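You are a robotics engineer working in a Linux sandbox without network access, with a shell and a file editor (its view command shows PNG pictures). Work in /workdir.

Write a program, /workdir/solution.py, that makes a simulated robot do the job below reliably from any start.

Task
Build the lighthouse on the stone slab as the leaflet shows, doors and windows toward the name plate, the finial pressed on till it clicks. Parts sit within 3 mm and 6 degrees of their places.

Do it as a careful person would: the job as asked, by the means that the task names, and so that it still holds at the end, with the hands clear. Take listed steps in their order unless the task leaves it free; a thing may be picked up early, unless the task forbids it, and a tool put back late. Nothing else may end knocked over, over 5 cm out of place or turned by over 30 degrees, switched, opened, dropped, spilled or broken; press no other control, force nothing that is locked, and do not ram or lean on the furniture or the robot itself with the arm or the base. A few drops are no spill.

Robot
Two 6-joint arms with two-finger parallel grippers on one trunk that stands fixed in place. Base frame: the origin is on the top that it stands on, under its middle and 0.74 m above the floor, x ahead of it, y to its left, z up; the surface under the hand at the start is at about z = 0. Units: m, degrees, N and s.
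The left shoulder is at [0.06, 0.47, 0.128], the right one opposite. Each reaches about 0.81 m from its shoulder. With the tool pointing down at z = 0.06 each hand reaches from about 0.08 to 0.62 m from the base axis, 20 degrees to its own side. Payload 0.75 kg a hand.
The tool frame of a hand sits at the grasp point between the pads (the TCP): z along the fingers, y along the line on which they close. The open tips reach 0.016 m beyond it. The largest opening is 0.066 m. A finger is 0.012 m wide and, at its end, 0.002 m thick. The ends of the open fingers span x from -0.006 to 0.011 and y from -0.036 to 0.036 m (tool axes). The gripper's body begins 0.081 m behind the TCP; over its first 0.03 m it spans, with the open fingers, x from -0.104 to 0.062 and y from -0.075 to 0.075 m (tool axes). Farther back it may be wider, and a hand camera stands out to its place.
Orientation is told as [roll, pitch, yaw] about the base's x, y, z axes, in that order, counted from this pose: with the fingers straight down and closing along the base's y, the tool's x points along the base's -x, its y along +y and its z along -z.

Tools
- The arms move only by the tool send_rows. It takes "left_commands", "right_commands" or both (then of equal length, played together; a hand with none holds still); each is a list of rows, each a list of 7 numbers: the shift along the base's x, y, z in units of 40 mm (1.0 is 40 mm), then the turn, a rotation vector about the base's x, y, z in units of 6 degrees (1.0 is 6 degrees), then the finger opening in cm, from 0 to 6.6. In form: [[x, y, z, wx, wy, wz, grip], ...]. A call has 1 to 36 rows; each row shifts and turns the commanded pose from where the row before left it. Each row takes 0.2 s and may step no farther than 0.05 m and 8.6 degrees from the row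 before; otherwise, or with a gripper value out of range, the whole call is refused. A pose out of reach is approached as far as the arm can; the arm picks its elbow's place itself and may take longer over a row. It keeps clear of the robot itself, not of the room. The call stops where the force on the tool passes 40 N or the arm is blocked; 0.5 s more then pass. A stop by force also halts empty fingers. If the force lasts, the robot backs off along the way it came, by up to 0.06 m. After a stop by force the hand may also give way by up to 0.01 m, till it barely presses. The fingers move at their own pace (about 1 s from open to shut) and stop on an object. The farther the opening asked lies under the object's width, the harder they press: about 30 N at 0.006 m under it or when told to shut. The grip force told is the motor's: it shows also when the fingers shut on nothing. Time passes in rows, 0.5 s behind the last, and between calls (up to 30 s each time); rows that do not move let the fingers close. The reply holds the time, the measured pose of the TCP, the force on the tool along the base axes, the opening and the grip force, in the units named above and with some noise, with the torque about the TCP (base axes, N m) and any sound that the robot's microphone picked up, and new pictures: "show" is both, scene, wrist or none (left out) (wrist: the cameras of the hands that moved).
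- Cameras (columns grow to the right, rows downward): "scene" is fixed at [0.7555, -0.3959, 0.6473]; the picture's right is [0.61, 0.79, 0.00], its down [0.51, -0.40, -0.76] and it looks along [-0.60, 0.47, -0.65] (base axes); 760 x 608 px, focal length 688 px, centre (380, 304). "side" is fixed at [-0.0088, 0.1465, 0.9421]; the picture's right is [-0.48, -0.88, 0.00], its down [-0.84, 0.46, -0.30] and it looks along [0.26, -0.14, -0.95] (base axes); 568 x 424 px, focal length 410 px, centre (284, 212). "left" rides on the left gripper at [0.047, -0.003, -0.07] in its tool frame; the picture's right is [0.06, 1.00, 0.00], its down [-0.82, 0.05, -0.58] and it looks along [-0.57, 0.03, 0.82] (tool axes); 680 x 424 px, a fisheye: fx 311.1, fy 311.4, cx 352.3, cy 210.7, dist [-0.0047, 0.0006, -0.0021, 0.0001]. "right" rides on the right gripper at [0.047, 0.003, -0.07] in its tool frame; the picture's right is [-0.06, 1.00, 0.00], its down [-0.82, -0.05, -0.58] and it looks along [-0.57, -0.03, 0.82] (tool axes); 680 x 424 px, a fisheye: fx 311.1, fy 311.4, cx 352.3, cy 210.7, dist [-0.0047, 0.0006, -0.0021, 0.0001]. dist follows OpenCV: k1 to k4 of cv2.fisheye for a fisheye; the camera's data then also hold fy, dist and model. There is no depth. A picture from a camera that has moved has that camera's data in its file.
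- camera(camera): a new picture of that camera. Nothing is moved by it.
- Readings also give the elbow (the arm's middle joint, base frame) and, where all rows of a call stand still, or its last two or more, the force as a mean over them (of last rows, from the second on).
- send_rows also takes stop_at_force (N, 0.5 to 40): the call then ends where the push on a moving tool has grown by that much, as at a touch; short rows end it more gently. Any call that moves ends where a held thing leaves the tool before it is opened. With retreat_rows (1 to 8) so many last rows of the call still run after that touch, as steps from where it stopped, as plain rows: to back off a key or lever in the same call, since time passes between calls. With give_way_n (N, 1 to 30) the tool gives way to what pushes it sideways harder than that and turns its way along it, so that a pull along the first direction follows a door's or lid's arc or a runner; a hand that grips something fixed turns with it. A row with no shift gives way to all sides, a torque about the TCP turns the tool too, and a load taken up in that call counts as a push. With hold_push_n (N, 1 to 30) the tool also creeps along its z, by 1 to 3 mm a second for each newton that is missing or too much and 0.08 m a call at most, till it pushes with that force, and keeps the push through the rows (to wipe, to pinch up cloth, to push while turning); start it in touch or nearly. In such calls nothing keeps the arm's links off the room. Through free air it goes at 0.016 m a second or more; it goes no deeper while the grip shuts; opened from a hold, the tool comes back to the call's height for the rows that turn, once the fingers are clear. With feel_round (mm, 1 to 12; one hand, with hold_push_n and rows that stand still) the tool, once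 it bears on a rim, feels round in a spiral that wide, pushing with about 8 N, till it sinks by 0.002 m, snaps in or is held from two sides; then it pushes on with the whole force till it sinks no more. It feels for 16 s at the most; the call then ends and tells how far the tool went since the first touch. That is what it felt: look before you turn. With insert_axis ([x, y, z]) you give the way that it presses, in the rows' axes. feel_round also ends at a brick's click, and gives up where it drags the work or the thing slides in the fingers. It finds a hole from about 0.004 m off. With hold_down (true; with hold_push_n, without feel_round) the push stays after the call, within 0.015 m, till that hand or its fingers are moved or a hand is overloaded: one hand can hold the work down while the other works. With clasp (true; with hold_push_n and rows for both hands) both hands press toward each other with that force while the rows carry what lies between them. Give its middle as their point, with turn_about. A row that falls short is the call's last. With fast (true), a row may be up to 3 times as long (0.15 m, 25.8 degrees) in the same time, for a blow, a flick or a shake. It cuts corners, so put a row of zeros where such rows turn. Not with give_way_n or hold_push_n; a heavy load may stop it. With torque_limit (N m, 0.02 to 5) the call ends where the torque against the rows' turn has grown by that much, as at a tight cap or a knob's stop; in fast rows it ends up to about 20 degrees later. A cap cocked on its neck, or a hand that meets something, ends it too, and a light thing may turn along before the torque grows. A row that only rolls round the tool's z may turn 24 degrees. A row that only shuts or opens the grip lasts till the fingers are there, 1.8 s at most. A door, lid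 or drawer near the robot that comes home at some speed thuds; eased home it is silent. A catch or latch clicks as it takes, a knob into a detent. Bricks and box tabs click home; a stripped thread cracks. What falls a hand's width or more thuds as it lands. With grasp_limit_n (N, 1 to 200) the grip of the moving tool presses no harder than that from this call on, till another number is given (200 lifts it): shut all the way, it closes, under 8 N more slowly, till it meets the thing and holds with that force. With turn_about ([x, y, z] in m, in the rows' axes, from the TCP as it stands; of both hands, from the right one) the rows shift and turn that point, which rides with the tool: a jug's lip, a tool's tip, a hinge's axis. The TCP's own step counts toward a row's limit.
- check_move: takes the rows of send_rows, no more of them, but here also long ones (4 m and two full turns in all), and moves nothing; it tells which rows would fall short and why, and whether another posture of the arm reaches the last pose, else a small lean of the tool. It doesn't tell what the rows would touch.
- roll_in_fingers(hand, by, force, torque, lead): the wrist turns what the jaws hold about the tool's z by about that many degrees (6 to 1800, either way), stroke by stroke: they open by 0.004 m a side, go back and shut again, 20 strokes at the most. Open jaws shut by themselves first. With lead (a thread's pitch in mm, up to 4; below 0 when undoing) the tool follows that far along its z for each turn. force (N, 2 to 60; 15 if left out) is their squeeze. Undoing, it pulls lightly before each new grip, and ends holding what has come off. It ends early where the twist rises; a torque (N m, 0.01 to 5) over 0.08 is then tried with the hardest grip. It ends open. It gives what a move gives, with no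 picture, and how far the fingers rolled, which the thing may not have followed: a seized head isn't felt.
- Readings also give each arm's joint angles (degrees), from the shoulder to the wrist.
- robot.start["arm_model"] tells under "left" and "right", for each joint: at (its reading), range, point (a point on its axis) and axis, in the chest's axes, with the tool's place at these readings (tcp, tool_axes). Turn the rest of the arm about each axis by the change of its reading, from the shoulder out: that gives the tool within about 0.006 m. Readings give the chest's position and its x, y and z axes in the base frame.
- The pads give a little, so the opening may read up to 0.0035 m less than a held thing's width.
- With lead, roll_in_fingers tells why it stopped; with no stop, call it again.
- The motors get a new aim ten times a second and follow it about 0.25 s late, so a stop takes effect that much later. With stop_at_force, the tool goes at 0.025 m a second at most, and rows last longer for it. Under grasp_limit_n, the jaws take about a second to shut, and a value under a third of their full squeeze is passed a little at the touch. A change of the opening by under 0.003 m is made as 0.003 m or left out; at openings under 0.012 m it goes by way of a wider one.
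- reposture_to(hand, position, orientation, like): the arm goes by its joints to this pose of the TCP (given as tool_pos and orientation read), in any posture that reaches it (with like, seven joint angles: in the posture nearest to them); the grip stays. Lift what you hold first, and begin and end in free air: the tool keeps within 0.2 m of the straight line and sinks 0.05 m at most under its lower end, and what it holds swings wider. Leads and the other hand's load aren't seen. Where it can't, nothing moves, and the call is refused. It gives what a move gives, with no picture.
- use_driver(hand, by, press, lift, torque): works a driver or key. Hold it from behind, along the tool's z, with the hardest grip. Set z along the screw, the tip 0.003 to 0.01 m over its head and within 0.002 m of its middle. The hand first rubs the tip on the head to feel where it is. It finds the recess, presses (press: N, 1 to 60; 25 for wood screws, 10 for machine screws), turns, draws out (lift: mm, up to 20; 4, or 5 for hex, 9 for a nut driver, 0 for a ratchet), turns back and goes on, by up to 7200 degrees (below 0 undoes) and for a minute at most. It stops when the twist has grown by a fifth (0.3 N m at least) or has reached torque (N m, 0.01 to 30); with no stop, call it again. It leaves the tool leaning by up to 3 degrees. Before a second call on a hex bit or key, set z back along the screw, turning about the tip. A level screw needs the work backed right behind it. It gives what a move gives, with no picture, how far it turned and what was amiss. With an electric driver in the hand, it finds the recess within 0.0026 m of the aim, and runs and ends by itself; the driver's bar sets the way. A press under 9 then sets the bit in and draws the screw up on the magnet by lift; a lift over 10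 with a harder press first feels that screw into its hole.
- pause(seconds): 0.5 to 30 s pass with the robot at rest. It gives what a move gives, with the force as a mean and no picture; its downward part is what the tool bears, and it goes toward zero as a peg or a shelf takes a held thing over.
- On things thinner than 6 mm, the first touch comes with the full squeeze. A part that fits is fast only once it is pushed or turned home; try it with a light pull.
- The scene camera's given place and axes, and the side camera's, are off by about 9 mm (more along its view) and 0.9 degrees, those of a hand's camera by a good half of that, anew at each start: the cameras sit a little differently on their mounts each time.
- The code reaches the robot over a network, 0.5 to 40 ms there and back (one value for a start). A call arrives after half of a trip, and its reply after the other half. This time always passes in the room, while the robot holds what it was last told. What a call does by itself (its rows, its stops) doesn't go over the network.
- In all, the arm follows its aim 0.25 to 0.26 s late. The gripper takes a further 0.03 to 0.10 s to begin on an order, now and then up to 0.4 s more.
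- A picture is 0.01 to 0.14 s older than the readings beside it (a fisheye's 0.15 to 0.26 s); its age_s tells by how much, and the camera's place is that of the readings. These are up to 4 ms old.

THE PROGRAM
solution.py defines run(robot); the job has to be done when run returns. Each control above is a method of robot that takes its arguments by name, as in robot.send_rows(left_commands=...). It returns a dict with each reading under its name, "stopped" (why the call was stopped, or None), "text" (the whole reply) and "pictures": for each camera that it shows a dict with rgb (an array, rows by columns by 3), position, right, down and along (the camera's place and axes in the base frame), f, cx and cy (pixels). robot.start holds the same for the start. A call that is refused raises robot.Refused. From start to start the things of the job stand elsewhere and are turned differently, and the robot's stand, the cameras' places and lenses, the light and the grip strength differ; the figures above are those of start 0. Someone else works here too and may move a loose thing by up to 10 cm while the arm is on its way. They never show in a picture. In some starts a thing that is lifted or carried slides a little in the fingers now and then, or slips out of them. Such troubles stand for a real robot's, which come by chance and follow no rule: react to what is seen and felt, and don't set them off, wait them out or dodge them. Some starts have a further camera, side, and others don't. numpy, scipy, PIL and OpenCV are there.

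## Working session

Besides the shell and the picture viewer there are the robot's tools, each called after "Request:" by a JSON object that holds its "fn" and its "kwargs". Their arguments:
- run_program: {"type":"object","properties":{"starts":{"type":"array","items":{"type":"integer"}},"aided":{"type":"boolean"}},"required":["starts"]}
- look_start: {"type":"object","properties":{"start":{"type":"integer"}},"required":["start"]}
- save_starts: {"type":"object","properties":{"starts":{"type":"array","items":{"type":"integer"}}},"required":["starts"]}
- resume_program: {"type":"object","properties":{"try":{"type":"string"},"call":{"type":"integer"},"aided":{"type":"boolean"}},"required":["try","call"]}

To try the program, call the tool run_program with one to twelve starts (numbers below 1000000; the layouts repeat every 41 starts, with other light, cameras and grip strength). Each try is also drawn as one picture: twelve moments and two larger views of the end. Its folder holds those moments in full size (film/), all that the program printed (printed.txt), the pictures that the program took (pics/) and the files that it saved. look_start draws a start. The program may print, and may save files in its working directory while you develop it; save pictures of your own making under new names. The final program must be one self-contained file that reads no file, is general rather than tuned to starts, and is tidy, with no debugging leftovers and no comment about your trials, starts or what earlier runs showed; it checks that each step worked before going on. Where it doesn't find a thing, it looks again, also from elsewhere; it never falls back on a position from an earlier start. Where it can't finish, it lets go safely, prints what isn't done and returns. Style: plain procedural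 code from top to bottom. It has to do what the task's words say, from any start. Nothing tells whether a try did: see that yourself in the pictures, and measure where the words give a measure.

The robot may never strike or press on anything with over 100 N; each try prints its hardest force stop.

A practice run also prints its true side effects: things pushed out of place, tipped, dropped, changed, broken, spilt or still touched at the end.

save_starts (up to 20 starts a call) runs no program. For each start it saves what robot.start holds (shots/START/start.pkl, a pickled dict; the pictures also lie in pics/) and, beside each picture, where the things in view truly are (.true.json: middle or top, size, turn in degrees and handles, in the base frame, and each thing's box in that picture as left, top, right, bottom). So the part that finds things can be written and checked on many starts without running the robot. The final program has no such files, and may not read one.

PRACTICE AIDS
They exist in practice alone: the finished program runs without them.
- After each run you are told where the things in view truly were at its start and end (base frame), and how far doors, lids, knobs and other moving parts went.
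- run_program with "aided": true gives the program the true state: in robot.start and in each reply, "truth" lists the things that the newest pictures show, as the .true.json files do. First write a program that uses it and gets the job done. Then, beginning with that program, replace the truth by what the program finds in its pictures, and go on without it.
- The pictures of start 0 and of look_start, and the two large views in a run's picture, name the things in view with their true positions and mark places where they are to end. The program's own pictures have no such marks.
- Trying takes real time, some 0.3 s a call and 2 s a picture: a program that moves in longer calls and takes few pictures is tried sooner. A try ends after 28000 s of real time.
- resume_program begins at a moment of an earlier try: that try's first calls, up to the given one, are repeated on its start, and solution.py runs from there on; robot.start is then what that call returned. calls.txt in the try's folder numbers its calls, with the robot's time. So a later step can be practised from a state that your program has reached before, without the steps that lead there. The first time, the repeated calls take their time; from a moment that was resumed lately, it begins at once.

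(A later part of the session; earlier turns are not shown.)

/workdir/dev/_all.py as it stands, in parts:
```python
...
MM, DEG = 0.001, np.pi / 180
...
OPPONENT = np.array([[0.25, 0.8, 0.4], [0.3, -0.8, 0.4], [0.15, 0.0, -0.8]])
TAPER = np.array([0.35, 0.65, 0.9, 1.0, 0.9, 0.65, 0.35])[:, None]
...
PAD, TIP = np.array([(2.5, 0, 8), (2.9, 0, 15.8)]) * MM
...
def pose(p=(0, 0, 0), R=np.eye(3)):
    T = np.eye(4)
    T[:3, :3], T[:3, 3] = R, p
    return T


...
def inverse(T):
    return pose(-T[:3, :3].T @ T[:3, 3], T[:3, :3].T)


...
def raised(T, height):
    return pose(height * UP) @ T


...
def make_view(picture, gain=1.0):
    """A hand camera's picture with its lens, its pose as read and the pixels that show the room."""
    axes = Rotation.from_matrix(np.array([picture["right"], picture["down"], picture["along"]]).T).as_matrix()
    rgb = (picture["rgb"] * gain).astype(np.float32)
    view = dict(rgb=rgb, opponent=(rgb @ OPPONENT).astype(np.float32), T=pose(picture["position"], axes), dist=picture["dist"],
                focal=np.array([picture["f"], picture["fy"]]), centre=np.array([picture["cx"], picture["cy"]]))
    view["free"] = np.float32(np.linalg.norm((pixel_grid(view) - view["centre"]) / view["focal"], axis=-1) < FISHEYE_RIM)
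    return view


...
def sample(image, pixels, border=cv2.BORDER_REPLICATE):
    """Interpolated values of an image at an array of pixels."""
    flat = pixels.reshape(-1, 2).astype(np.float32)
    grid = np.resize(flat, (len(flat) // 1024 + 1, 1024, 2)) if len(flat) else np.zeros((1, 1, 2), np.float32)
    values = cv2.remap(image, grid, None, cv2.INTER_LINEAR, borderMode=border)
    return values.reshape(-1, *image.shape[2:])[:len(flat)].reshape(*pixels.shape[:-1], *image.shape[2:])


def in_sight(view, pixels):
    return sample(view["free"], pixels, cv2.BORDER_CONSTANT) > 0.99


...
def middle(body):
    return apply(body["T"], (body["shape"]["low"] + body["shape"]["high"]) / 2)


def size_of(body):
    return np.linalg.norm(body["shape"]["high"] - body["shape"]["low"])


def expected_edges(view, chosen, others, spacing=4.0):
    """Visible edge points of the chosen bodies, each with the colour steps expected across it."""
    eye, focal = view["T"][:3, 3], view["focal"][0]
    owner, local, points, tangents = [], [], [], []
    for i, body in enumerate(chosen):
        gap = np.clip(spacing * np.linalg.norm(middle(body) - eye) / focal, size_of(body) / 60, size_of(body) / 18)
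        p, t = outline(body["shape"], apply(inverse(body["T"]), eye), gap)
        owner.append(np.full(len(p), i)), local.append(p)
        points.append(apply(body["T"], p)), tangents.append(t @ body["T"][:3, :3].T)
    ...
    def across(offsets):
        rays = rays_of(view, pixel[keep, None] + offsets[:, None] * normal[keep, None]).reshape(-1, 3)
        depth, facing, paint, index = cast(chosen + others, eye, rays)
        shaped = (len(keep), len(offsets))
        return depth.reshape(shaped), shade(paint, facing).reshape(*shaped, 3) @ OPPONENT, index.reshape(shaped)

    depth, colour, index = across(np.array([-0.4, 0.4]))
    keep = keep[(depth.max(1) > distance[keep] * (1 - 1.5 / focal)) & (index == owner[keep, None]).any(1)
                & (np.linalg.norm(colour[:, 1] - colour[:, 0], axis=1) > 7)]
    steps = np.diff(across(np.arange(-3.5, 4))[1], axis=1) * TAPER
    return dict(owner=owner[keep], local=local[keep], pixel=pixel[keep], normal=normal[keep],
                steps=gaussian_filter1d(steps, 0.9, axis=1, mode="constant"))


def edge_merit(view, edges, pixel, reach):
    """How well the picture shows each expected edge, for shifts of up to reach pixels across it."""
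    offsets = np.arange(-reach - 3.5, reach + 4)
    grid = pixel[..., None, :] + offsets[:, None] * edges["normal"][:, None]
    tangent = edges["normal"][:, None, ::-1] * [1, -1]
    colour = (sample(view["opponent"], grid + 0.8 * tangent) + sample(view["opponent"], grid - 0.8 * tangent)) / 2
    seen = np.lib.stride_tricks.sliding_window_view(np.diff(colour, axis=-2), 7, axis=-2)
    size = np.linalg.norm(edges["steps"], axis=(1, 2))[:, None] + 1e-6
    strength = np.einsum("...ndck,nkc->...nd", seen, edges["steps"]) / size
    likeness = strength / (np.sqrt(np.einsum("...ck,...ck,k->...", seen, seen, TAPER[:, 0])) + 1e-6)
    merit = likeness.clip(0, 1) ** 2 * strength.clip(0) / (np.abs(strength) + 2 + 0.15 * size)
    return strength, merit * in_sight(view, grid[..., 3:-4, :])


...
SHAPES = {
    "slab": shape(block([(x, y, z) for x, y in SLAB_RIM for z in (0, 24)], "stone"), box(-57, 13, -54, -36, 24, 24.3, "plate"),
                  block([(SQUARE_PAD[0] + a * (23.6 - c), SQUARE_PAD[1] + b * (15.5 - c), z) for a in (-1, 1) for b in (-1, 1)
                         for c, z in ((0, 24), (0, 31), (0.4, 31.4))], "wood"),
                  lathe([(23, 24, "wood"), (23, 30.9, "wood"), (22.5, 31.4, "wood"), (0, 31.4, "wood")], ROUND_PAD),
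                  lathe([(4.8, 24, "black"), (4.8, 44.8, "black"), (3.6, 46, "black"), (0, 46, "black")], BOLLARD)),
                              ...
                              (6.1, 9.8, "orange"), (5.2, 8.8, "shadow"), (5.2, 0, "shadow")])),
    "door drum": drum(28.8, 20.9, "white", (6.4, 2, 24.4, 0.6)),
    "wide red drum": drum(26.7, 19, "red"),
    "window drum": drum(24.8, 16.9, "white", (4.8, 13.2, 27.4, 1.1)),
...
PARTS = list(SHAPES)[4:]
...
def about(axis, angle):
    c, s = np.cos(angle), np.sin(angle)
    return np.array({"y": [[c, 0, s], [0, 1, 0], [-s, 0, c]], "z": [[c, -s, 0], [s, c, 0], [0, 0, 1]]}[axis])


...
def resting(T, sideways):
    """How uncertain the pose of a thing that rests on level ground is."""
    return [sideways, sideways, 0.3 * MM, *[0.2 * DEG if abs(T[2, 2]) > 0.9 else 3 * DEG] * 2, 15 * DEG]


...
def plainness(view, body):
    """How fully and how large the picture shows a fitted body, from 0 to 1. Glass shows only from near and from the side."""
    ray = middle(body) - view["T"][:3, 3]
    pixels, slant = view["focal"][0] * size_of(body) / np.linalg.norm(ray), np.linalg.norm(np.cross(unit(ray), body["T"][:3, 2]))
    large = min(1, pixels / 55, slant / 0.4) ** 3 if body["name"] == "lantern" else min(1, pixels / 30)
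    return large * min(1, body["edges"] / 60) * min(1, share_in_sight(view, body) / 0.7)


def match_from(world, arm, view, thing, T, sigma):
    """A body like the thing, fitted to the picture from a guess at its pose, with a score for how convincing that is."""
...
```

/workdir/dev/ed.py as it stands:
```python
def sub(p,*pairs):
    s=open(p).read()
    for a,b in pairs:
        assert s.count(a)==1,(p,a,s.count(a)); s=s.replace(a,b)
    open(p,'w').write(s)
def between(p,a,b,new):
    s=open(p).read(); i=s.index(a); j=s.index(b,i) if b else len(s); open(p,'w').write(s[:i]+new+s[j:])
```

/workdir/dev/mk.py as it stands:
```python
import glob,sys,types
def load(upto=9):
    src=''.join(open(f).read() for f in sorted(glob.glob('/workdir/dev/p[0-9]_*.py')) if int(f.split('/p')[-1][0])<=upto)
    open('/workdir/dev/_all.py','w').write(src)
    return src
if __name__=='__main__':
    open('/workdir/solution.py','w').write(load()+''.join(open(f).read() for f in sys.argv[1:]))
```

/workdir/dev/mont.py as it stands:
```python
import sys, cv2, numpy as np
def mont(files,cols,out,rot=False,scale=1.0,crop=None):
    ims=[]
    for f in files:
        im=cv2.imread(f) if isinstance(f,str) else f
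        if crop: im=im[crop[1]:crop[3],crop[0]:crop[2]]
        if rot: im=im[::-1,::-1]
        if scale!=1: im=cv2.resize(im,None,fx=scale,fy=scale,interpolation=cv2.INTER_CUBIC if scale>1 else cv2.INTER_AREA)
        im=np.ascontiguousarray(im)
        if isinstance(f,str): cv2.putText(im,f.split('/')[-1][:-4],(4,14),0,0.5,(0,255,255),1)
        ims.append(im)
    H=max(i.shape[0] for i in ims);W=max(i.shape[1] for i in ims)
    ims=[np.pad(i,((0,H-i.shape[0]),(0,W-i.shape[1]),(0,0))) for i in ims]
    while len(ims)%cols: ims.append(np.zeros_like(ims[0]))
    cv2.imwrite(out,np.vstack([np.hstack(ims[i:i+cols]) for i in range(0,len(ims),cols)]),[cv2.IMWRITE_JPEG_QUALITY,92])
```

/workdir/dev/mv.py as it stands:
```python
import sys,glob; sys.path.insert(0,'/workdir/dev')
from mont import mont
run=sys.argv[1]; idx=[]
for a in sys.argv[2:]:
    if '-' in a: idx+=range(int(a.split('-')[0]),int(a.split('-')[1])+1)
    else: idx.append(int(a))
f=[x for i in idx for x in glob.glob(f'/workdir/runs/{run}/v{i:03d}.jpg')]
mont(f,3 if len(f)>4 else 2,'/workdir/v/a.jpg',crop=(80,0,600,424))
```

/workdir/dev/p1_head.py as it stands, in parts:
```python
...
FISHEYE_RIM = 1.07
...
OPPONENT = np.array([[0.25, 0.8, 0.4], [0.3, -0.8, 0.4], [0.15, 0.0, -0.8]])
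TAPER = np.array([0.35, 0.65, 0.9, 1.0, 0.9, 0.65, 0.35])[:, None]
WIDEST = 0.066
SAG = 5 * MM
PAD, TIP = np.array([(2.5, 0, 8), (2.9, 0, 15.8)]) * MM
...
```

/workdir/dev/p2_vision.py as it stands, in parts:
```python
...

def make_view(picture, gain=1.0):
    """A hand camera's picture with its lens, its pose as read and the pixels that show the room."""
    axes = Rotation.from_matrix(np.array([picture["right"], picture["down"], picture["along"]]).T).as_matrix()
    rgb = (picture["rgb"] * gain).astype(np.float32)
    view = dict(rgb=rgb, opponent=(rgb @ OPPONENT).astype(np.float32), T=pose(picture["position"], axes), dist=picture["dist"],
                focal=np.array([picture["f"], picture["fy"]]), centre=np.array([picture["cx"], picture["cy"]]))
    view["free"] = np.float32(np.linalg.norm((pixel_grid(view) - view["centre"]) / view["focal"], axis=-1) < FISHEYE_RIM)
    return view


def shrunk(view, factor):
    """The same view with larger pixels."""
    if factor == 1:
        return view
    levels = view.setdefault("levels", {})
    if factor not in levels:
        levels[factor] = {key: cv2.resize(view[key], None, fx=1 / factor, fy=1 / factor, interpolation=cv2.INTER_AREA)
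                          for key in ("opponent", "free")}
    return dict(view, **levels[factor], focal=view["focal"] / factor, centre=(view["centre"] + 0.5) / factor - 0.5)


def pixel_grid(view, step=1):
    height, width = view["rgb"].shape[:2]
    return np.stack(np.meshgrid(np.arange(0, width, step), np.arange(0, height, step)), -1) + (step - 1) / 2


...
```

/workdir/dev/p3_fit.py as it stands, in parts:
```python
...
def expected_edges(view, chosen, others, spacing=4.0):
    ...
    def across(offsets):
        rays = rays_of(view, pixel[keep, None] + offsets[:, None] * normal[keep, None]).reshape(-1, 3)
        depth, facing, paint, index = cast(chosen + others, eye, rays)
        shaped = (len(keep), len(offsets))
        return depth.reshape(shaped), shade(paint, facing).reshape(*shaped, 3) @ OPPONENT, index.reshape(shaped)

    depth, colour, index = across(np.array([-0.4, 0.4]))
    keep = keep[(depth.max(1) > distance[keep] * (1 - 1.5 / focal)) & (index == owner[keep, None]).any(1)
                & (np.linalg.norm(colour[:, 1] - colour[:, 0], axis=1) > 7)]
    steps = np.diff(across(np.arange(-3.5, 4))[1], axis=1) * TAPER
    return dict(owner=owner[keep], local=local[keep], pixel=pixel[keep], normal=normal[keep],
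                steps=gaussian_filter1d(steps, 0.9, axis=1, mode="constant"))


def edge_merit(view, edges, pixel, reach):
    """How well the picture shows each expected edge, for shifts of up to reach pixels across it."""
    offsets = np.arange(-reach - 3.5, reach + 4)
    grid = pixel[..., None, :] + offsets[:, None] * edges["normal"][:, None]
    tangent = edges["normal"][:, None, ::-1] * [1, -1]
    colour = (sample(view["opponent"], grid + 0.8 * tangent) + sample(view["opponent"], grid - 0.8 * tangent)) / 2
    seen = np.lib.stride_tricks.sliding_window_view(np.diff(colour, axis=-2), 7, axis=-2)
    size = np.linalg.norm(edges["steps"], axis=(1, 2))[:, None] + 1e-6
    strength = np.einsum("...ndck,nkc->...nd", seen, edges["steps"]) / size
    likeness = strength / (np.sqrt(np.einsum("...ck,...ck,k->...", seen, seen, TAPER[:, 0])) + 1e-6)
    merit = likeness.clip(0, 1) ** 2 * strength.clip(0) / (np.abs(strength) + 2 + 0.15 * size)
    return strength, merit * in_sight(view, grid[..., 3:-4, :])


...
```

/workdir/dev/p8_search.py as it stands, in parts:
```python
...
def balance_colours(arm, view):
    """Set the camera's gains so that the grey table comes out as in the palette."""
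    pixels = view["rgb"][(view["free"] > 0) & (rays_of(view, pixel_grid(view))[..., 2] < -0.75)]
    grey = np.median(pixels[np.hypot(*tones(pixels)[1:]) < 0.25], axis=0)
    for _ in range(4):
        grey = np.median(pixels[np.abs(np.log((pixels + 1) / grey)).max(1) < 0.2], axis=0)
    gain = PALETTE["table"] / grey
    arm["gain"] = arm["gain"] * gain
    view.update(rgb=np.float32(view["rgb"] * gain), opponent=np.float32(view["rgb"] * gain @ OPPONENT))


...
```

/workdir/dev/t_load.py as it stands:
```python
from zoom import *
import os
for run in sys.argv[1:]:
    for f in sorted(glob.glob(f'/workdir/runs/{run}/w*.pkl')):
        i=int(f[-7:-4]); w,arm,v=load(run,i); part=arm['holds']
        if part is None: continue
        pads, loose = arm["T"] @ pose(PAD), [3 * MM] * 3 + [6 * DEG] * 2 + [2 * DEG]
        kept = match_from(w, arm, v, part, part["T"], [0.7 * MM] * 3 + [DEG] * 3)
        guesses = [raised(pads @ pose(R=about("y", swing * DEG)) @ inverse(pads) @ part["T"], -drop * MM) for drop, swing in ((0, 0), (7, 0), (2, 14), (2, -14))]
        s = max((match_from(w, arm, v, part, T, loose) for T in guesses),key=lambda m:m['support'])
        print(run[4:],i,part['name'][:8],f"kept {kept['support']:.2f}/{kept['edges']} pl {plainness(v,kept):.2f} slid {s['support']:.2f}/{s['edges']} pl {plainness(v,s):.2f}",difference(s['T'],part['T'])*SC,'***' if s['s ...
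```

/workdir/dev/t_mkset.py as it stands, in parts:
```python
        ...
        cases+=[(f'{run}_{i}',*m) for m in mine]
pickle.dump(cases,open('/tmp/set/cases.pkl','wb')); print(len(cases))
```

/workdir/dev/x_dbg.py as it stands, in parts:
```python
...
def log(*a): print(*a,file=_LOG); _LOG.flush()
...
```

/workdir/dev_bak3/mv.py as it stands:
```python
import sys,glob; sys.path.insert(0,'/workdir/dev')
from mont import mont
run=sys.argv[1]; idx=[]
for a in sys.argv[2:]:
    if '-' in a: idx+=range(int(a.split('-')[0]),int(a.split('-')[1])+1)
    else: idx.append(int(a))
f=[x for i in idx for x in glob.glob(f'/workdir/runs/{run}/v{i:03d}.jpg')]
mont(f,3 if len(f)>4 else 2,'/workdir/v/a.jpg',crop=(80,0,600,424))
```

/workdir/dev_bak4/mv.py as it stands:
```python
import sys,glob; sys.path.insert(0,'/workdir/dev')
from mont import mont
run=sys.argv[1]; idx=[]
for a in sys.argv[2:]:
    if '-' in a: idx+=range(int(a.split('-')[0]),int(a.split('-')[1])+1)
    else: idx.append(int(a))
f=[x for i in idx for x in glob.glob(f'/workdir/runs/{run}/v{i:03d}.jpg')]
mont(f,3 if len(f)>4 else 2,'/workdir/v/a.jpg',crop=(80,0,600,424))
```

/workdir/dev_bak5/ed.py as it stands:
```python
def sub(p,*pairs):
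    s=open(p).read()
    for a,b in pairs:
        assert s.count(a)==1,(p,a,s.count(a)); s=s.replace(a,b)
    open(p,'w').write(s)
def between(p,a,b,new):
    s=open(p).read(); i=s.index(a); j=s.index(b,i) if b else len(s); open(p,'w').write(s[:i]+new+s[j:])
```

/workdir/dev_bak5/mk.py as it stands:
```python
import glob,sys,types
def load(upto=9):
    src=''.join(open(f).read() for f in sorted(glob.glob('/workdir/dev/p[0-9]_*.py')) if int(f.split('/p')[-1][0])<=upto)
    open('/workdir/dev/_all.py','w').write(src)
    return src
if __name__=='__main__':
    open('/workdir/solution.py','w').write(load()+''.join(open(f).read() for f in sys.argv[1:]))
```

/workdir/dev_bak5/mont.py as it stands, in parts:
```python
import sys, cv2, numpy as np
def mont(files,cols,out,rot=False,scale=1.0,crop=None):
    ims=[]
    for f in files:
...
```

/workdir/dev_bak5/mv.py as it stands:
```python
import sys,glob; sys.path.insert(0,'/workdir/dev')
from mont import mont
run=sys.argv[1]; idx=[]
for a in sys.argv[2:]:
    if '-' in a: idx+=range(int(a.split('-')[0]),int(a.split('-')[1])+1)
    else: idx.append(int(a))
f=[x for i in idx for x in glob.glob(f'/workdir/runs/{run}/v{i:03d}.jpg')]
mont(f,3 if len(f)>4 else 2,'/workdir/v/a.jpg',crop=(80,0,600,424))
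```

```bash
cd /workdir/dev; export OMP_NUM_THREADS=1; cat > t_bench.py <<'E'
from viz import *
import _all, collections, time
P=dict(new=1,c=12,kC=0.5,dl=0.5,floor=0.04,rel=0.1,bleed=1.3,pw=2,keep=7,sg=0.9)
for a in sys.argv[1:]: k,x=a.split('='); P[k]=float(x)
def feat(o,bl): return np.concatenate([np.log(o[...,:1]+P['c']),P['kC']*o[...,1:]/(bl[...,None]+P['c'])],-1).astype(np.float32)
def shrunk(view,factor):
    levels=view.setdefault('levels',{})
    if factor not in levels:
        o,free=[cv2.resize(view[k],None,fx=1/factor,fy=1/factor,interpolation=cv2.INTER_AREA) for k in('opponent','free')]
        levels[factor]=dict(feat=feat(o,cv2.GaussianBlur(o[...,0],(0,0),P['bleed']/factor)),free=free,bleed=P['bleed']/factor)
    return dict(view,**levels[factor],focal=view['focal']/factor,centre=(view['centre']+.5)/factor-.5)
src=open('p3_fit.py').read(); a=src.index('def expected_edges'); b=src.index('def edge_merit'); src=src[a:b]
src=src[:src.index('    steps = np.diff')].replace('> 7)]',"> P['keep'])]")+'''    c = across(np.arange(-3.5, 4))[1]
    soft = gaussian_filter1d(c, np.hypot(P['sg'], view['bleed']), axis=1, mode='nearest')
    c = np.concatenate([gaussian_filter1d(c[...,:1], P['sg'], axis=1, mode='nearest'), soft[...,1:]], -1)
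    return dict(owner=owner[keep], local=local[keep], pixel=pixel[keep], normal=normal[keep], steps=np.diff(feat(c, soft[...,0]),axis=1)*TAPER)
'''
exec(src)
B=np.exp(-.5*(np.arange(-3,4)/0.95)**2)*TAPER[:,0]; B/=np.linalg.norm(B)
def edge_merit(view, edges, pixel, reach):
    offsets = np.arange(-reach - 3.5, reach + 4)
    grid = pixel[..., None, :] + offsets[:, None] * edges["normal"][:, None]
    tangent = edges["normal"][:, None, ::-1] * [1, -1]
    colour = (sample(view["feat"], grid + 0.8 * tangent) + sample(view["feat"], grid - 0.8 * tangent)) / 2
    seen = np.lib.stride_tricks.sliding_window_view(np.diff(colour, axis=-2), 7, axis=-2)
    size = np.linalg.norm(edges["steps"], axis=(1, 2))[:, None] + 1e-6
    sb, eb = seen[...,0,:]@B, (edges['steps'][...,0]@B)[:,None]
    d = (sb-eb).clip(-P['dl']*.54,P['dl']*.54)
    strength = (np.einsum("...ndck,nkc->...nd", seen, edges["steps"])+d*sb) / np.sqrt(size**2+2*d*eb+d*d+1e-6)
    likeness = strength / (np.sqrt(np.einsum("...ck,...ck,k->...", seen, seen, TAPER[:, 0])) + 1e-6)
    merit = likeness.clip(0, 1) ** P['pw'] * strength.clip(0) / (np.abs(strength) + P['floor'] + P['rel'] * size)
    return strength, merit * in_sight(view, grid[..., 3:-4, :])
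if P['new']: _all.shrunk,_all.expected_edges,_all.edge_merit=shrunk,expected_edges,edge_merit
def ld(f):
    w,side,rgb,free,v=pickle.load(open(f'/tmp/set/{f}.pkl','rb')); rgb=rgb.astype(np.float32)
    for n,t in w['things'].items(): t['shape']=SHAPES[n]
    return w,w['arms'][side],dict(v,rgb=rgb,opponent=(rgb@OPPONENT).astype(np.float32),free=free.astype(np.float32))
d=collections.defaultdict(list); rng=np.random.default_rng(0)
for c in pickle.load(open('/tmp/set/cases.pkl','rb')):
    if c[1] in PARTS and c[1] not in('wide red drum','door drum'): d[c[1],c[2]].append(c)
pick=[]
for k in sorted(d):
    s=sorted(d[k],key=lambda c:c[3]); pick+=s[:10:2]+[s[i] for i in rng.integers(len(s),size=4)]
R=collections.defaultdict(lambda:collections.defaultdict(list)); t0=time.process_time()
for f,n,kind,_ in sorted(pick):
    w,arm,v=ld(f); t=w['things'][n]
    p=match_from(w,arm,v,t,t['T'],[.7*MM]*3+[DEG]*3); R[n]['p'].append(p['support']); R[n]['f'].append(f)
    if kind=='held':
        pads,loose=arm['T']@pose(PAD),[3*MM]*3+[6*DEG]*2+[2*DEG]; best=0.01
        for drop,swing in((7,0),(-5,0),(2,14),(2,-14)):
            m=match_from(w,arm,v,t,raised(pads@pose(R=about('y',swing*DEG))@inverse(pads)@t['T'],-drop*MM),loose)
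            if np.linalg.norm(middle(m)-middle(p))>3*MM: best=max(best,m['support'])
        R[n]['r'].append(best/p['support'])
    else:
        for _ in range(2):
            a=rng.uniform(0,7); T=pose(np.array([np.cos(a),np.sin(a),0])*size_of(t)*rng.uniform(.9,1.5))@t['T']
            m=match_from(w,arm,v,t,T,resting(T,3*MM))
            if plainness(v,m)>.7: R[n]['n'].append(m['support'])
out=''; tot=[]
for n,r in R.items():
    p,g=np.quantile(r['p'],[.04,.15,.6]),np.quantile(r['n'],[.5,.85,.96]); tot.append((np.log(p[1]/g[1]),np.mean(r['r']),(np.array(r['p'])[:,None]<np.array(r['n'])).mean()))
    out+=f"{n[:8]:8} p {p[0]:.2f} {p[1]:.2f} {p[2]:.2f}  n {g[0]:.2f} {g[1]:.2f} {g[2]:.2f}  held {np.mean(r['r']):.2f} {max(r['r']):.2f}  {r['f'][int(np.argmin(r['p']))]}\n"
if P.get('v'): print(out,end='')
print(sys.argv[1:],'logratio %.3f held %.3f inv %.4f'%tuple(np.mean(tot,0)),f'{time.process_time()-t0:.0f}s')
E
(python3 t_bench.py new=0 v=1 > /tmp/b0 2>&1 &  python3 t_bench.py v=1 > /tmp/b1 2>&1; wait); cat /tmp/b0 /tmp/b1
```

```text
Traceback (most recent call last):
  File "/workdir/dev/t_bench.py", line 1, in <module>
    from viz import *
  File "/workdir/dev/viz.py", line 5, in <module>
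    np.set_printoptions(precision=1,suppress=True,linewidth=200)
    ^^
NameError: name 'np' is not defined
cottage  p 0.52 0.53 0.61  n 0.11 0.16 0.26  held 0.02 0.02  019_start2_10
narrow r p 0.09 0.47 0.54  n 0.05 0.08 0.09  held 0.26 0.52  023_start7_73
lamp     p 0.32 0.36 0.48  n 0.07 0.13 0.15  held 0.61 1.00  019_start1_76
life rin p 0.40 0.49 0.63  n 0.04 0.16 0.29  held 0.49 0.84  023_start101_54
roof     p 0.24 0.38 0.54  n 0.05 0.09 0.10  held 0.97 2.39  023_start101_45
window d p 0.24 0.47 0.56  n 0.06 0.12 0.20  held 0.26 1.62  023_start7_67
finial   p 0.28 0.41 0.56  n 0.04 0.13 0.18  held 0.33 0.89  023_start7_127
dome     p 0.48 0.53 0.57  n 0.06 0.11 0.20  held 0.02 0.02  019_start1_87
gallery  p 0.30 0.42 0.49  n 0.07 0.13 0.39  held 0.22 0.37  023_start7_35
lantern  p 0.34 0.36 0.42  n 0.08 0.13 0.15  held 0.82 0.92  023_start101_112
['v=1'] logratio 1.281 held 0.399 inv 0.0043 85s
```

```bash
cd /workdir/dev; export OMP_NUM_THREADS=1; python3 - <<'E'
from ed import *
sub('mk.py',("    open('/workdir/dev/_all.py','w').write(src)","    if open('/workdir/dev/_all.py').read()!=src: open('/workdir/dev/_all.py','w').write(src)"))
E
printf '%s\n' "new=0 v=1" "dl=0" "dl=0.25" "kC=1" "kC=1 dl=0.8 floor=0.08" "floor=0.1" "pw=4" "c=5" "c=30 floor=0.03" "keep=15" | xargs -P2 -L1 python3 t_bench.py
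```

```text
cottage  p 0.37 0.40 0.49  n 0.06 0.12 0.21  held 0.07 0.50  019_start2_16
narrow r p 0.05 0.21 0.27  n 0.02 0.04 0.07  held 0.04 0.05  023_start7_73
lamp     p 0.11 0.12 0.23  n 0.03 0.05 0.06  held 0.66 0.94  023_start4_84
life rin p 0.25 0.31 0.48  n 0.01 0.03 0.11  held 0.18 0.63  023_start101_54
roof     p 0.16 0.23 0.38  n 0.03 0.07 0.07  held 1.35 4.11  023_start101_45
window d p 0.06 0.21 0.29  n 0.03 0.05 0.08  held 0.31 2.45  023_start7_67
finial   p 0.20 0.21 0.38  n 0.02 0.09 0.14  held 0.24 0.38  023_start7_127
dome     p 0.38 0.43 0.49  n 0.04 0.07 0.11  held 0.02 0.02  019_start1_87
gallery  p 0.22 0.31 0.37  n 0.05 0.14 0.31  held 0.05 0.23  023_start7_36
lantern  p 0.17 0.19 0.24  n 0.03 0.08 0.11  held 0.79 1.04  019_start2_70
['new=0', 'v=1'] logratio 1.305 held 0.371 inv 0.0079 84s
['dl=0'] logratio 1.061 held 0.410 inv 0.0149 93s
['dl=0.25'] logratio 1.194 held 0.396 inv 0.0081 91s
['kC=1'] logratio 1.481 held 0.314 inv 0.0047 94s
['kC=1', 'dl=0.8', 'floor=0.08'] logratio 1.527 held 0.329 inv 0.0054 102s
['floor=0.1'] logratio 1.301 held 0.382 inv 0.0048 108s
['pw=4'] logratio 1.463 held 0.366 inv 0.0049 104s
['c=5'] logratio 1.280 held 0.423 inv 0.0049 97s
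['keep=15'] logratio 1.279 held 0.382 inv 0.0049 91s
['c=30', 'floor=0.03'] logratio 1.225 held 0.372 inv 0.0048 99s
```

```bash
cd /workdir/dev; export OMP_NUM_THREADS=1; printf '%s\n' "kC=1.6 dl=0.8 floor=0.08 v=1" "kC=1.1 dl=0.8 floor=0.06 pw=4 v=1" "kC=1.1 dl=1.3 floor=0.06 pw=4" "kC=1.6 dl=1.3 floor=0.06 pw=4" "kC=1.1 dl=0.8 floor=0.06 pw=4 bleed=0.8" "kC=1.1 dl=0.8 floor=0.03 rel=0.25 pw=4" "kC=1.1 dl=0.8 floor=0.06 pw=4 keep=22" "kC=1.1 dl=0.8 floor=0.06 pw=7" "kC=2.4 dl=0.8 floor=0.1 pw=3" "kC=1.1 dl=0.8 floor=0.06 pw=4 c=6"| xargs -P2 -L1 python3 t_bench.py
```

```text
cottage  p 0.47 0.48 0.57  n 0.07 0.12 0.15  held 0.02 0.02  023_start4_27
narrow r p 0.06 0.43 0.49  n 0.02 0.05 0.06  held 0.06 0.39  023_start7_73
lamp     p 0.32 0.36 0.49  n 0.04 0.07 0.08  held 0.35 1.05  019_start2_72
life rin p 0.37 0.40 0.59  n 0.02 0.04 0.19  held 0.17 1.04  023_start101_54
roof     p 0.24 0.45 0.58  n 0.03 0.08 0.11  held 0.77 3.15  023_start101_43
window d p 0.23 0.35 0.50  n 0.03 0.07 0.12  held 0.22 1.77  023_start7_74
finial   p 0.41 0.50 0.57  n 0.04 0.14 0.21  held 0.31 0.42  023_start43_95
dome     p 0.47 0.53 0.59  n 0.04 0.06 0.09  held 0.02 0.02  019_start1_87
gallery  p 0.26 0.37 0.44  n 0.05 0.10 0.39  held 0.15 0.33  023_start7_35
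lantern  p 0.27 0.31 0.36  n 0.04 0.10 0.14  held 0.93 1.01  023_start12_7
['kC=1.6', 'dl=0.8', 'floor=0.08', 'v=1'] logratio 1.663 held 0.300 inv 0.0077 87s
cottage  p 0.46 0.47 0.55  n 0.07 0.11 0.15  held 0.02 0.02  023_start4_27
narrow r p 0.04 0.41 0.48  n 0.02 0.04 0.06  held 0.02 0.02  023_start7_73
lamp     p 0.29 0.33 0.45  n 0.04 0.07 0.08  held 0.35 1.01  019_start2_72
life rin p 0.34 0.38 0.58  n 0.01 0.04 0.17  held 0.26 1.01  023_start101_54
roof     p 0.21 0.40 0.54  n 0.03 0.07 0.11  held 0.85 2.92  023_start101_43
window d p 0.21 0.31 0.49  n 0.03 0.06 0.11  held 0.20 1.67  023_start7_67
finial   p 0.36 0.44 0.52  n 0.03 0.11 0.15  held 0.27 0.36  023_start43_95
dome     p 0.42 0.51 0.56  n 0.02 0.05 0.10  held 0.02 0.02  019_start1_87
gallery  p 0.21 0.32 0.41  n 0.04 0.09 0.31  held 0.28 0.35  023_start7_36
lantern  p 0.21 0.22 0.30  n 0.04 0.10 0.12  held 0.94 1.02  023_start101_112
['kC=1.1', 'dl=0.8', 'floor=0.06', 'pw=4', 'v=1'] logratio 1.694 held 0.321 inv 0.0050 96s
['kC=1.1', 'dl=1.3', 'floor=0.06', 'pw=4'] logratio 1.685 held 0.339 inv 0.0055 99s
['kC=1.6', 'dl=1.3', 'floor=0.06', 'pw=4'] logratio 1.770 held 0.324 inv 0.0054 99s
['kC=1.1', 'dl=0.8', 'floor=0.06', 'pw=4', 'bleed=0.8'] logratio 1.793 held 0.325 inv 0.0052 92s
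['kC=1.1', 'dl=0.8', 'floor=0.03', 'rel=0.25', 'pw=4'] logratio 1.752 held 0.331 inv 0.0040 96s
['kC=1.1', 'dl=0.8', 'floor=0.06', 'pw=4', 'keep=22'] logratio 1.746 held 0.318 inv 0.0038 79s
['kC=1.1', 'dl=0.8', 'floor=0.06', 'pw=7'] logratio 1.847 held 0.302 inv 0.0041 76s
['kC=2.4', 'dl=0.8', 'floor=0.1', 'pw=3'] logratio 1.727 held 0.306 inv 0.0063 93s
['kC=1.1', 'dl=0.8', 'floor=0.06', 'pw=4', 'c=6'] logratio 1.665 held 0.320 inv 0.0053 95s
```

```bash
cd /workdir/dev; export OMP_NUM_THREADS=1; python3 - <<'E'
from ed import *
sub('p1_head.py',("TAPER = np.array([0.35, 0.65, 0.9, 1.0, 0.9, 0.65, 0.35])[:, None]\n","TAPER = np.array([0.35, 0.65, 0.9, 1.0, 0.9, 0.65, 0.35])[:, None]\nSHARP_STEP, SHADOW_STEP = np.array([0.002, 0.057, 0.416, 0.804, 0.416, 0.057, 0.002]), 0.48\n"))
between('p2_vision.py','def make_view','def pixel_grid','''def make_view(picture, gain=1.0):
    """A hand camera's picture with its lens, its pose as read and the pixels that show the room."""
    axes = Rotation.from_matrix(np.array([picture["right"], picture["down"], picture["along"]]).T).as_matrix()
    view = dict(rgb=np.float32(picture["rgb"] * gain), T=pose(picture["position"], axes), dist=picture["dist"], levels={},
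                focal=np.array([picture["f"], picture["fy"]]), centre=np.array([picture["cx"], picture["cy"]]))
    view["free"] = np.float32(np.linalg.norm((pixel_grid(view) - view["centre"]) / view["focal"], axis=-1) < FISHEYE_RIM)
    return view


def edge_tones(colour, soft_light):
    """Opponent colours as log brightness and two measures of hue that shade doesn't change."""
    return np.float32(np.concatenate([np.log(colour[..., :1] + 12), 1.4 * colour[..., 1:] / (soft_light[..., None] + 12)], -1))


def shrunk(view, factor):
    """The same view in edge tones and with pixels this many times as large. The cameras blur hue more than brightness."""
    if factor not in view["levels"]:
        colour, free = (cv2.resize(image, None, fx=1 / factor, fy=1 / factor, interpolation=cv2.INTER_AREA)
                        for image in (np.float32(view["rgb"] @ OPPONENT), view["free"]))
        bleed = 0.8 / factor
        view["levels"][factor] = dict(tones=edge_tones(colour, cv2.GaussianBlur(colour[..., 0], (0, 0), bleed)), free=free, bleed=bleed)
    return dict(view, **view["levels"][factor], focal=view["focal"] / factor, centre=(view["centre"] + 0.5) / factor - 0.5)


''')
sub('p3_fit.py',('''axis=1) > 7)]
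    steps = np.diff(across(np.arange(-3.5, 4))[1], axis=1) * TAPER
    return dict(owner=owner[keep], local=local[keep], pixel=pixel[keep], normal=normal[keep],
                steps=gaussian_filter1d(steps, 0.9, axis=1, mode="constant"))''','''axis=1) > 15)]
    colour = across(np.arange(-3.5, 4))[1]
    sharp, soft = (gaussian_filter1d(colour, blur, axis=1, mode="nearest") for blur in (0.9, np.hypot(0.9, view["bleed"])))
    steps = np.diff(edge_tones(np.concatenate([sharp[..., :1], soft[..., 1:]], -1), soft[..., 0]), axis=1) * TAPER
    return dict(owner=owner[keep], local=local[keep], pixel=pixel[keep], normal=normal[keep], steps=steps)'''),
('''for shifts of up to reach pixels across it."""''','''for shifts of up to reach pixels across it.
    The step in brightness may differ from the expected one by what a shadow makes."""'''),
('''(sample(view["opponent"], grid + 0.8 * tangent) + sample(view["opponent"], grid - 0.8 * tangent))''','''(sample(view["tones"], grid + 0.8 * tangent) + sample(view["tones"], grid - 0.8 * tangent))'''),
('''    strength = np.einsum("...ndck,nkc->...nd", seen, edges["steps"]) / size
''','''    light, expected = seen[..., 0, :] @ SHARP_STEP, edges["steps"][:, None, :, 0] @ SHARP_STEP
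    shadow = (light - expected).clip(-SHADOW_STEP, SHADOW_STEP)
    strength = np.einsum("...ndck,nkc->...nd", seen, edges["steps"]) + shadow * light
    strength = strength / np.sqrt(size ** 2 + 2 * shadow * expected + shadow ** 2 + 1e-4)
'''),
('''likeness.clip(0, 1) ** 2 * strength.clip(0) / (np.abs(strength) + 2 + 0.15 * size)''','''likeness.clip(0, 1) ** 3 * strength.clip(0) / (np.abs(strength) + 0.045 + 0.15 * size)'''))
sub('p8_search.py',('''opponent=np.float32(view["rgb"] * gain @ OPPONENT))''','''levels={})'''))
sub('zoom.py',("opponent=(rgb@OPPONENT).astype(np.float32)","levels={}"))
sub('t_bench.py',("dict(v,rgb=rgb,","dict(v,rgb=rgb,levels={},"))
E
python3 t_bench.py new=0 v=1; python3 t_load.py 023_start101 | grep roof | cut -c1-150; cat t_study.py t_find.py t_boot.py t_finger.py | head -90; ls ../runs/*/events.pkl
```

```text
cottage  p 0.44 0.47 0.56  n 0.06 0.10 0.13  held 0.02 0.02  023_start4_27
narrow r p 0.05 0.42 0.51  n 0.02 0.04 0.05  held 0.06 0.40  023_start7_73
lamp     p 0.28 0.33 0.42  n 0.03 0.06 0.07  held 0.66 1.08  019_start2_72
life rin p 0.34 0.36 0.52  n 0.01 0.03 0.13  held 0.30 1.21  023_start101_54
roof     p 0.20 0.39 0.51  n 0.03 0.04 0.10  held 0.65 2.94  023_start101_43
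window d p 0.24 0.31 0.52  n 0.03 0.06 0.12  held 0.20 1.61  023_start7_67
finial   p 0.35 0.44 0.51  n 0.03 0.10 0.14  held 0.29 0.41  023_start43_95
dome     p 0.41 0.51 0.56  n 0.02 0.05 0.07  held 0.02 0.02  019_start1_87
gallery  p 0.24 0.31 0.43  n 0.04 0.09 0.32  held 0.25 0.38  023_start7_36
lantern  p 0.24 0.25 0.31  n 0.04 0.09 0.12  held 0.92 1.03  023_start101_112
['new=0', 'v=1'] logratio 1.799 held 0.335 inv 0.0040 97s
start101 19 roof kept 0.55/153 pl 1.00 slid 0.60/218 pl 1.00 [-2.6 -0.4  1.   0.3  8.9 -0.3] 
start101 20 roof kept 0.52/154 pl 1.00 slid 0.52/153 pl 1.00 [ 0.2  0.5 -0.1  1.  -0.1 -0.6] 
start101 21 roof kept 0.48/153 pl 1.00 slid 0.53/219 pl 1.00 [-0.7  2.   1.1  7.   1.8 -0.4] 
start101 22 roof kept 0.19/157 pl 1.00 slid 0.55/221 pl 1.00 [-1.9  6.   3.6  7.4  2.1 -0.6] ***
start101 23 roof kept 0.13/192 pl 1.00 slid 0.48/189 pl 1.00 [-0.8  5.6  3.7  3.7 -0.7 -2.1] ***
start101 24 roof kept 0.08/173 pl 1.00 slid 0.19/205 pl 1.00 [ 0.8 -2.5 -2.8  9.9  2.3 -0.5] ***
start101 25 roof kept 0.08/187 pl 1.00 slid 0.17/180 pl 1.00 [-0.1 -3.5 -2.5  4.   4.4  1.1] ***
start101 26 roof kept 0.11/185 pl 1.00 slid 0.14/156 pl 1.00 [-2.7 -2.5  1.3  3.7 10.   3.4] ***
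start101 27 roof kept 0.05/187 pl 1.00 slid 0.22/190 pl 1.00 [-1.6  6.2  1.9  8.9  2.3 -0. ] ***
start101 28 roof kept 0.08/188 pl 1.00 slid 0.17/206 pl 1.00 [-1.9  4.7 -5.6  4.9  0.3 -1. ] ***
start101 29 roof kept 0.06/163 pl 1.00 slid 0.13/237 pl 1.00 [-2.3 10.3 -6.3 18.5  0.7 -0.2] ***
start101 30 roof kept 0.06/162 pl 1.00 slid 0.15/228 pl 1.00 [-3.1 11.2 -9.  20.   1.2 -0.5] ***
start101 31 roof kept 0.06/228 pl 1.00 slid 0.45/153 pl 1.00 [-6.  12.9 -6.1 31.2 10.7  2.5] ***
start101 32 roof kept 0.55/192 pl 1.00 slid 0.57/182 pl 1.00 [-1.8 -1.6  0.5  0.1 -5.6  0.5] 
start101 36 roof kept 0.54/153 pl 1.00 slid 0.57/220 pl 1.00 [-1.8  2.3  1.2  8.8  4.7 -0.3] 
start101 37 roof kept 0.53/153 pl 1.00 slid 0.53/187 pl 1.00 [ 1.1 -1.5 -0.2 -3.5 -1.4 -0.5] 
start101 38 roof kept 0.48/153 pl 1.00 slid 0.51/221 pl 1.00 [-1.2  2.4  1.   7.7  2.1 -0.2] 
start101 39 roof kept 0.35/170 pl 1.00 slid 0.53/222 pl 1.00 [-2.8  5.5 -3.  -0.8 -2.  -3.1] ***
start101 40 roof kept 0.35/171 pl 1.00 slid 0.51/224 pl 1.00 [-3.   5.2 -4.1 -0.4 -2.1 -2.4] ***
start101 41 roof kept 0.35/170 pl 1.00 slid 0.54/153 pl 1.00 [-3.   3.3 -5.6 -8.4 -2.9 -0.3] ***
start101 42 roof kept 0.43/205 pl 1.00 slid 0.55/224 pl 1.00 [-3.3  5.8 -4.6  0.1 -1.9 -2.1] 
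start101 43 roof kept 0.04/206 pl 1.00 slid 0.51/212 pl 1.00 [-3.9  4.6  2.3  2.2  2.3  0.4] ***
start101 44 roof kept 0.35/179 pl 1.00 slid 0.47/179 pl 1.00 [-0.   1.2  0.1 -5.3 -2.2 -0.4] ***
start101 45 roof kept 0.43/178 pl 1.00 slid 0.60/214 pl 1.00 [-0.3  1.2 -0.  -5.6 -2.  -0.2] ***
start101 46 roof kept 0.34/180 pl 1.00 slid 0.56/178 pl 1.00 [-0.6  1.5 -0.7 -2.1 -1.  -0.2] ***
from t_boot import *
for run in sys.argv[1:]:
    if run.startswith('017'): continue
    V=[]; out=run; st=next(events(run))[2]
    for i,(w,a,v,truth) in enumerate(replay(run)):
        T=w['things']; t0=time.time(); v['q']=a['q']; old={n:(t['score'],t['T']) for n,t in T.items()}
        if i<2:
            balance_colours(a,v); V.append((a,v))
            if T['slab']['known'] and (m:=best_match(w,a,v,T['slab']))['score']>.3: update(w,a,v,[T['slab']],(100,3,2),m['matches'])
            track(w,a,v); search(w,a,v,GROUNDS)
            if i==0: continue
            S=[]
            for side,a in w['arms'].items():
                v=make_view(st['pictures'][side],a['gain']); Tt=true_tool(a,joints_for(a,read_tool(st,side))); v['T']=Tt@a['mount']; mask_out(v,jaws(.066,True),Tt); S.append(v)
            for a,v in V: v['T']=a['T']@a['mount']
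            find_leaflet(w,S+[v for a,v in V])
            for a,v in V: v['T']=a['T']@a['mount']; study(w,a,v)
        else: study(w,a,v)
        off=err(T['slab'],truth)[:2]
        def bad(n): return np.abs(err(T[n],truth)[:2]-off).max()>13 or abs(err(T[n],truth)[2])>3.5 or (T[n]['T'][2,2]>.7)!=(truth[n]['tilt']<45)
        out+=f"\n  {i} {time.time()-t0:.0f}s "+' '.join(f"{n}:{T[n]['score']:.2f}{'!BAD' if T[n]['known'] and bad(n) else ''}" for n in PARTS if T[n]['score']<SURE or bad(n))+' | '+' '.join(f"{n[:4]} {wrap(yaw_of(T[n]['T'])/DEG-truth[n]['yaw'],360):.0f}" for n in PARTS if T[n]['faced'])
    print(out,flush=True)
    w.pop('robot'); pickle.dump((w,truth),open(f'/tmp/W_{run}.pkl','wb'))
from t_boot import *
ims=[]
ORDER=['roof','wide red drum','narrow red drum','door drum','window drum','gallery','dome','cottage','life ring','lamp','finial','lantern']
for run in sys.argv[1:]:
    V=[]
    for i,(w,a,v,truth) in enumerate(replay(run)):
        T=w['things']; balance_colours(a,v); V.append((a,v))
        for n in('slab',('tray' if a['side']=='left' else 'other tray')): adopt(w,a,v,T[n],best_match(w,a,v,T[n]))
        if i==1: break
    t0=time.time(); sc=find_leaflet(w,[v for a,v in V]); t=truth['leaflet']; L=T['leaflet']['T']
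    out=f"{run[4:]} leaflet {sc:.0f} {(L[:2,3]-t['centre'][:2])*1e3} {wrap(yaw_of(L)-t['yaw']*DEG)/DEG:.0f} {time.time()-t0:.0f}s"; t0=time.time()
    for n in ORDER:
        M=[(best_match(w,a,v,T[n]),a,v) for a,v in V]; M.sort(key=lambda m:-m[0]['score']); m,a,v=M[0]
        e=np.hypot(*(middle(m)-truth[n]['centre'])[:2])*1e3 if m['score'] else 99
        e2=np.hypot(*(middle(M[1][0])-truth[n]['centre'])[:2])*1e3 if M[1][0]['score'] else 0
        out+=f" | {n[:6]} {m['score']:.2f}"+(' WRONG' if e>20 else '')+(f"({M[1][0]['score']:.2f})" if e2>20 and M[1][0]['score']>.15 else '')
        if e<20: adopt(w,a,v,T[n],m)
    print(out,f'{time.time()-t0:.0f}s',flush=True)
from viz import *
import time
class Fake: pass
def replay(run):
    E=list(events(run)); robot=Fake(); robot.start=E[0][2]; world=make_world(robot); truth={}
    for k,kw,r in E[::-1]: truth.update({tname(t):t for t in r.get('truth',[])})
    for a in world['arms'].values(): calibrate_camera(world,a)
    for k,kw,r in E[1:]:
        if k=='send_rows': take_readings(world,r)
        if k=='camera':
            a=world['arms'][kw['camera']]; v=make_view(r['pictures'][kw['camera']],a['gain']); v['T']=a['T']@a['mount']; mask_out(v,jaws(a['width'],True),a['T'])
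            yield world,a,v,truth
def err(th,truth):
    t=truth[th['name']]; return np.r_[(middle(th)-t['centre'])*1e3,wrap(yaw_of(th['T'])-t['yaw']*DEG,np.pi)/DEG]
if __name__=='__main__':
  ims=[]
  for run in sys.argv[1:]:
    for i,(w,a,v,truth) in enumerate(replay(run)):
        if i>=2: break
        balance_colours(a,v); out=f'{run} {a["side"]} gain {(a["gain"]*100).round()}'
        for n in('slab',a['side']+' tray','leaflet'):
            th=w['things'][n]; t0=time.time(); m=best_match(w,a,v,th); out+=f' | {n} {m["support"]:.2f}/{m["edges"]} {time.time()-t0:.1f}s'
            if m['support']>.12: adopt(w,a,v,th,m); out+=f' >{th["support"]:.2f} {err(th,truth)}'
        print(out); ims.append(overlay(v,known_things(w),text=run))
  mont(ims[:6],2,'v/a.jpg')
import sys; sys.path.insert(0,'dev'); sys.path.insert(0,'.')
from t_shape import *; from lib0 import start
from kin import ori2R
np.set_printoptions(precision=1,suppress=True)
L=pickle.load(open('runs/007_start7/log.pkl','rb'))
R=[(e['r'],e['h']) for e in L[1:] if e['r']['pictures']][:8]+[(start(s),h) for s in range(24) for h in('left','right')]
P=dict(finger=dict(x0=-4,x1=7,zt=16,t0=1.5,xb=-17,xa=19,s=2.5,T=8))
V=[];B=[]
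for i,(r,h) in enumerate(R):
    v=make_view(r['pictures'][h]); T=pose(r[h+'_tool_pos'],ori2R(r[h+'_orientation'])); W=pose((i,0,.5),ori2R([0,0,0]))
    v['mount']=inverse(T)@v['T']; v['T']=W@v['mount']; v['W']=W; w=r[h+'_grip_width']
    f=[dict(name='finger',shape=build('finger',P['finger']),T=W@pose((0,s*w/2,0),np.diag([1,s,1])),sigma=[1e-7]*6) for s in(-1,1)]
    m=[dict(mask=True,shape=shape(box(-40,40,-1,25,-70,-22,'finger')),T=b['T']) for b in f]
    v['only']=[len(B),len(B)+1]; B+=f; v['extra']=m; v['f']=f; V.append(v)
print(V[0]['mount']*1000,V[1]['mount']*1000)
import _all, t_shape
t_shape.difference=lambda a,b: np.r_[a[:3,3]-b[:3,3],rotvec(a[:3,:3]@b[:3,:3].T)]
for rnd in range(3):
    for v in V:
        v['T']=v['W']@v['mount']
        fit([v],v['f']+v['extra'],v['f'],[(v,[.004]*3+[.007]*3)],(30,20,10,5,3,2))
    D=np.array([np.r_[(M:=inverse(v['W'])@v['T'])[:3,3]-v['mount'][:3,3],rotvec(M[:3,:3]@v['mount'][:3,:3].T)] for v in V])
    print('mean',D[8:].mean(0)*[1e3,1e3,1e3,57,57,57],'sd',D[8:].std(0)*[1e3,1e3,1e3,57,57,57]); print(D[:8]*[1e3,1e3,1e3,57,57,57])
    from scipy.optimize import least_squares
../runs/011_start12/events.pkl
../runs/012_start0/events.pkl
../runs/012_start17/events.pkl
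../runs/012_start18/events.pkl
../runs/012_start22/events.pkl
../runs/012_start34/events.pkl
../runs/012_start39/events.pkl
../runs/012_start4/events.pkl
../runs/012_start7/events.pkl
../runs/013_start1/events.pkl
../runs/013_start5/events.pkl
../runs/014_start1/events.pkl
../runs/018_start1/events.pkl
../runs/021_start2/events.pkl
../runs/022_start2/events.pkl
```

```bash
cd /workdir; awk '/V10[2-9] |V11[0-2] /{p=1} /V113 /{p=0} p' runs/023_start39/log.txt | grep -v '^      s' | cut -c1-220; tail -12 runs/023_start39/printed.txt | cut -c1-300; python3 dev/mv.py 023_start39 106-111
```

```text
  V102 l t1007 c737 hand[-0.2  0.1 -0.   0.1  0.  -0. ] part[-0.2  0.1 -0.1 -0.   0.  -0. ] 0.49/175 base 0.22/220 REL[ 0.2  0.8 15.1 -0.3  0.5  0. ] err[-2.   0.7  0.1] tilt1  1.1s
  V103 l t1017 c750 hand[-0.   0.1  0.  -0.  -0.  -0. ] part[-0.   0.  -0.  -0.2 -0.1 -0. ] 0.47/175 base 0.27/118 REL[-0.1  0.2  0.4 -0.8  0.  -0. ] err[-2.1  0.8  0.5] tilt1  1.2s
  fit_in dome => True w40.6 q[-47.  11.  83. -19.  61.  33.] 3.7s
  V104 l t1022 c755 hand[ 0.1 -0.1 -0.   0.   0.   0. ] part[ 0.1 -0.   0.2 -0.  -0.   0. ] 0.50/172 base 0.25/84 REL[ 0.1  0.1  0.1 -0.  -0.   0. ] err[-2.1  0.4  0.2] tilt0  0.8s
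  see_on_seat dome => None w65.5 q[-46.  10.  77. -18.  69.  32.] 1.5s
  carry dome => True  10.4s
  detour_for finial => ('right', np.float64(5.23), 'tilt', 20)  10.9s
PLAN finial right 5.2 pick 20 place 20 w21 open31 to [ 328.5 -171.5   12. ]
  travel finial => True w65.5 q[ -7.   0.  73.  -4. 108.  -8.] 0.0s
  travel finial => True w66.0 q[ 48.  33.  80.  19.  51. -40.] 0.1s
  V105 r t1052 c760 hand[-0.9 -0.4 -0.2 -0.   0.1  0.2] part[ 0.1 -0.1 -0.1 -0.  -0.  -0.1] 0.42/49 base 0.00/0 err[-2.8  0.3 -0.6] tilt88  1.4s
  V106 r t1060 c767 hand[-0.5  0.1  0.   0.   0.  -0.1] part[ 0.1  0.  -0.   0.   0.1 -0.1] 0.35/56 base 0.00/0 err[-2.8  0.4 -0.6] tilt88  1.6s
  close_on finial => True  3.2s
  V107 r t1069 c777 hand[ 0.1  0.  -0.1 -0.  -0.  -0. ] part[ 0.2  0.3  0.5 -0.  -0.5  0.2] 0.42/32 base 0.00/0 err[-2.7  0.8 -0.7] tilt89  0.4s
  travel finial => True w20.5 q[ 39.  19. 102.  26.  51. -75.] 0.0s
  V108 r t1075 c780 hand[ 0.  -0.1  0.1  0.2 -0.1  0.1] part[ 0.1 -0.2  0.1  0.2 -0.1  0.1] 0.21/32 base 0.00/0 err[-3.3 -0.2 -0.4] tilt90  0.3s
  V109 r t1086 c792 hand[-0.1  0.6  0.   0.   0.   0. ] part[ 1.1 -1.9 -0.  -0.5  1.9 -2. ] 0.36/49 base 0.00/0 err[-3.7  0.2  0.3] tilt85 ['LOST cottage'] 1.7s
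  set_down finial => None w65.5 q[ 38.  19. 106.  26.  48. -77.] 2.1s
  carry finial => True  17.9s
PLAN finial right 5.0 pick -45 place 43 w14 open24 to [322.7 108.3 237.3]
  travel finial => True w65.5 q[ 69.  11. 123. -63.  39. -68.] 0.1s
  V110 r t1097 c795 hand[-0.3  2.1  1.3  0.4  0.2  0.2] part[ 1.4 -0.4 -0.1 -0.1  0.3  0.5] 0.45/59 base 0.00/0 err[-2.3 -0.3  0.3] tilt85  1.1s
  V111 r t1105 c803 hand[-0.2  0.2  0.  -0.   0.1  0. ] part[-0.1 -0.1 -0.  -0.   0.1 -0.3] 0.34/52 base 0.00/0 err[-2.4 -0.4  0.3] tilt85  0.2s
  close_on finial => True  1.5s
  V112 r t1111 c809 hand[ 0.1 -0.1  0.1 -0.1  0.1 -0. ] part[-0.1  0.  -0.6 -0.   0.1  0.2] 0.46/40 base 0.00/0 err[-2.5 -1.  -0.6] tilt85  0.3s
  travel finial => True w13.5 q[66. 42. 32. -2. 63. 10.] 0.3s
Not done: cottage, roof
calls/pics 171 cpu 392
```

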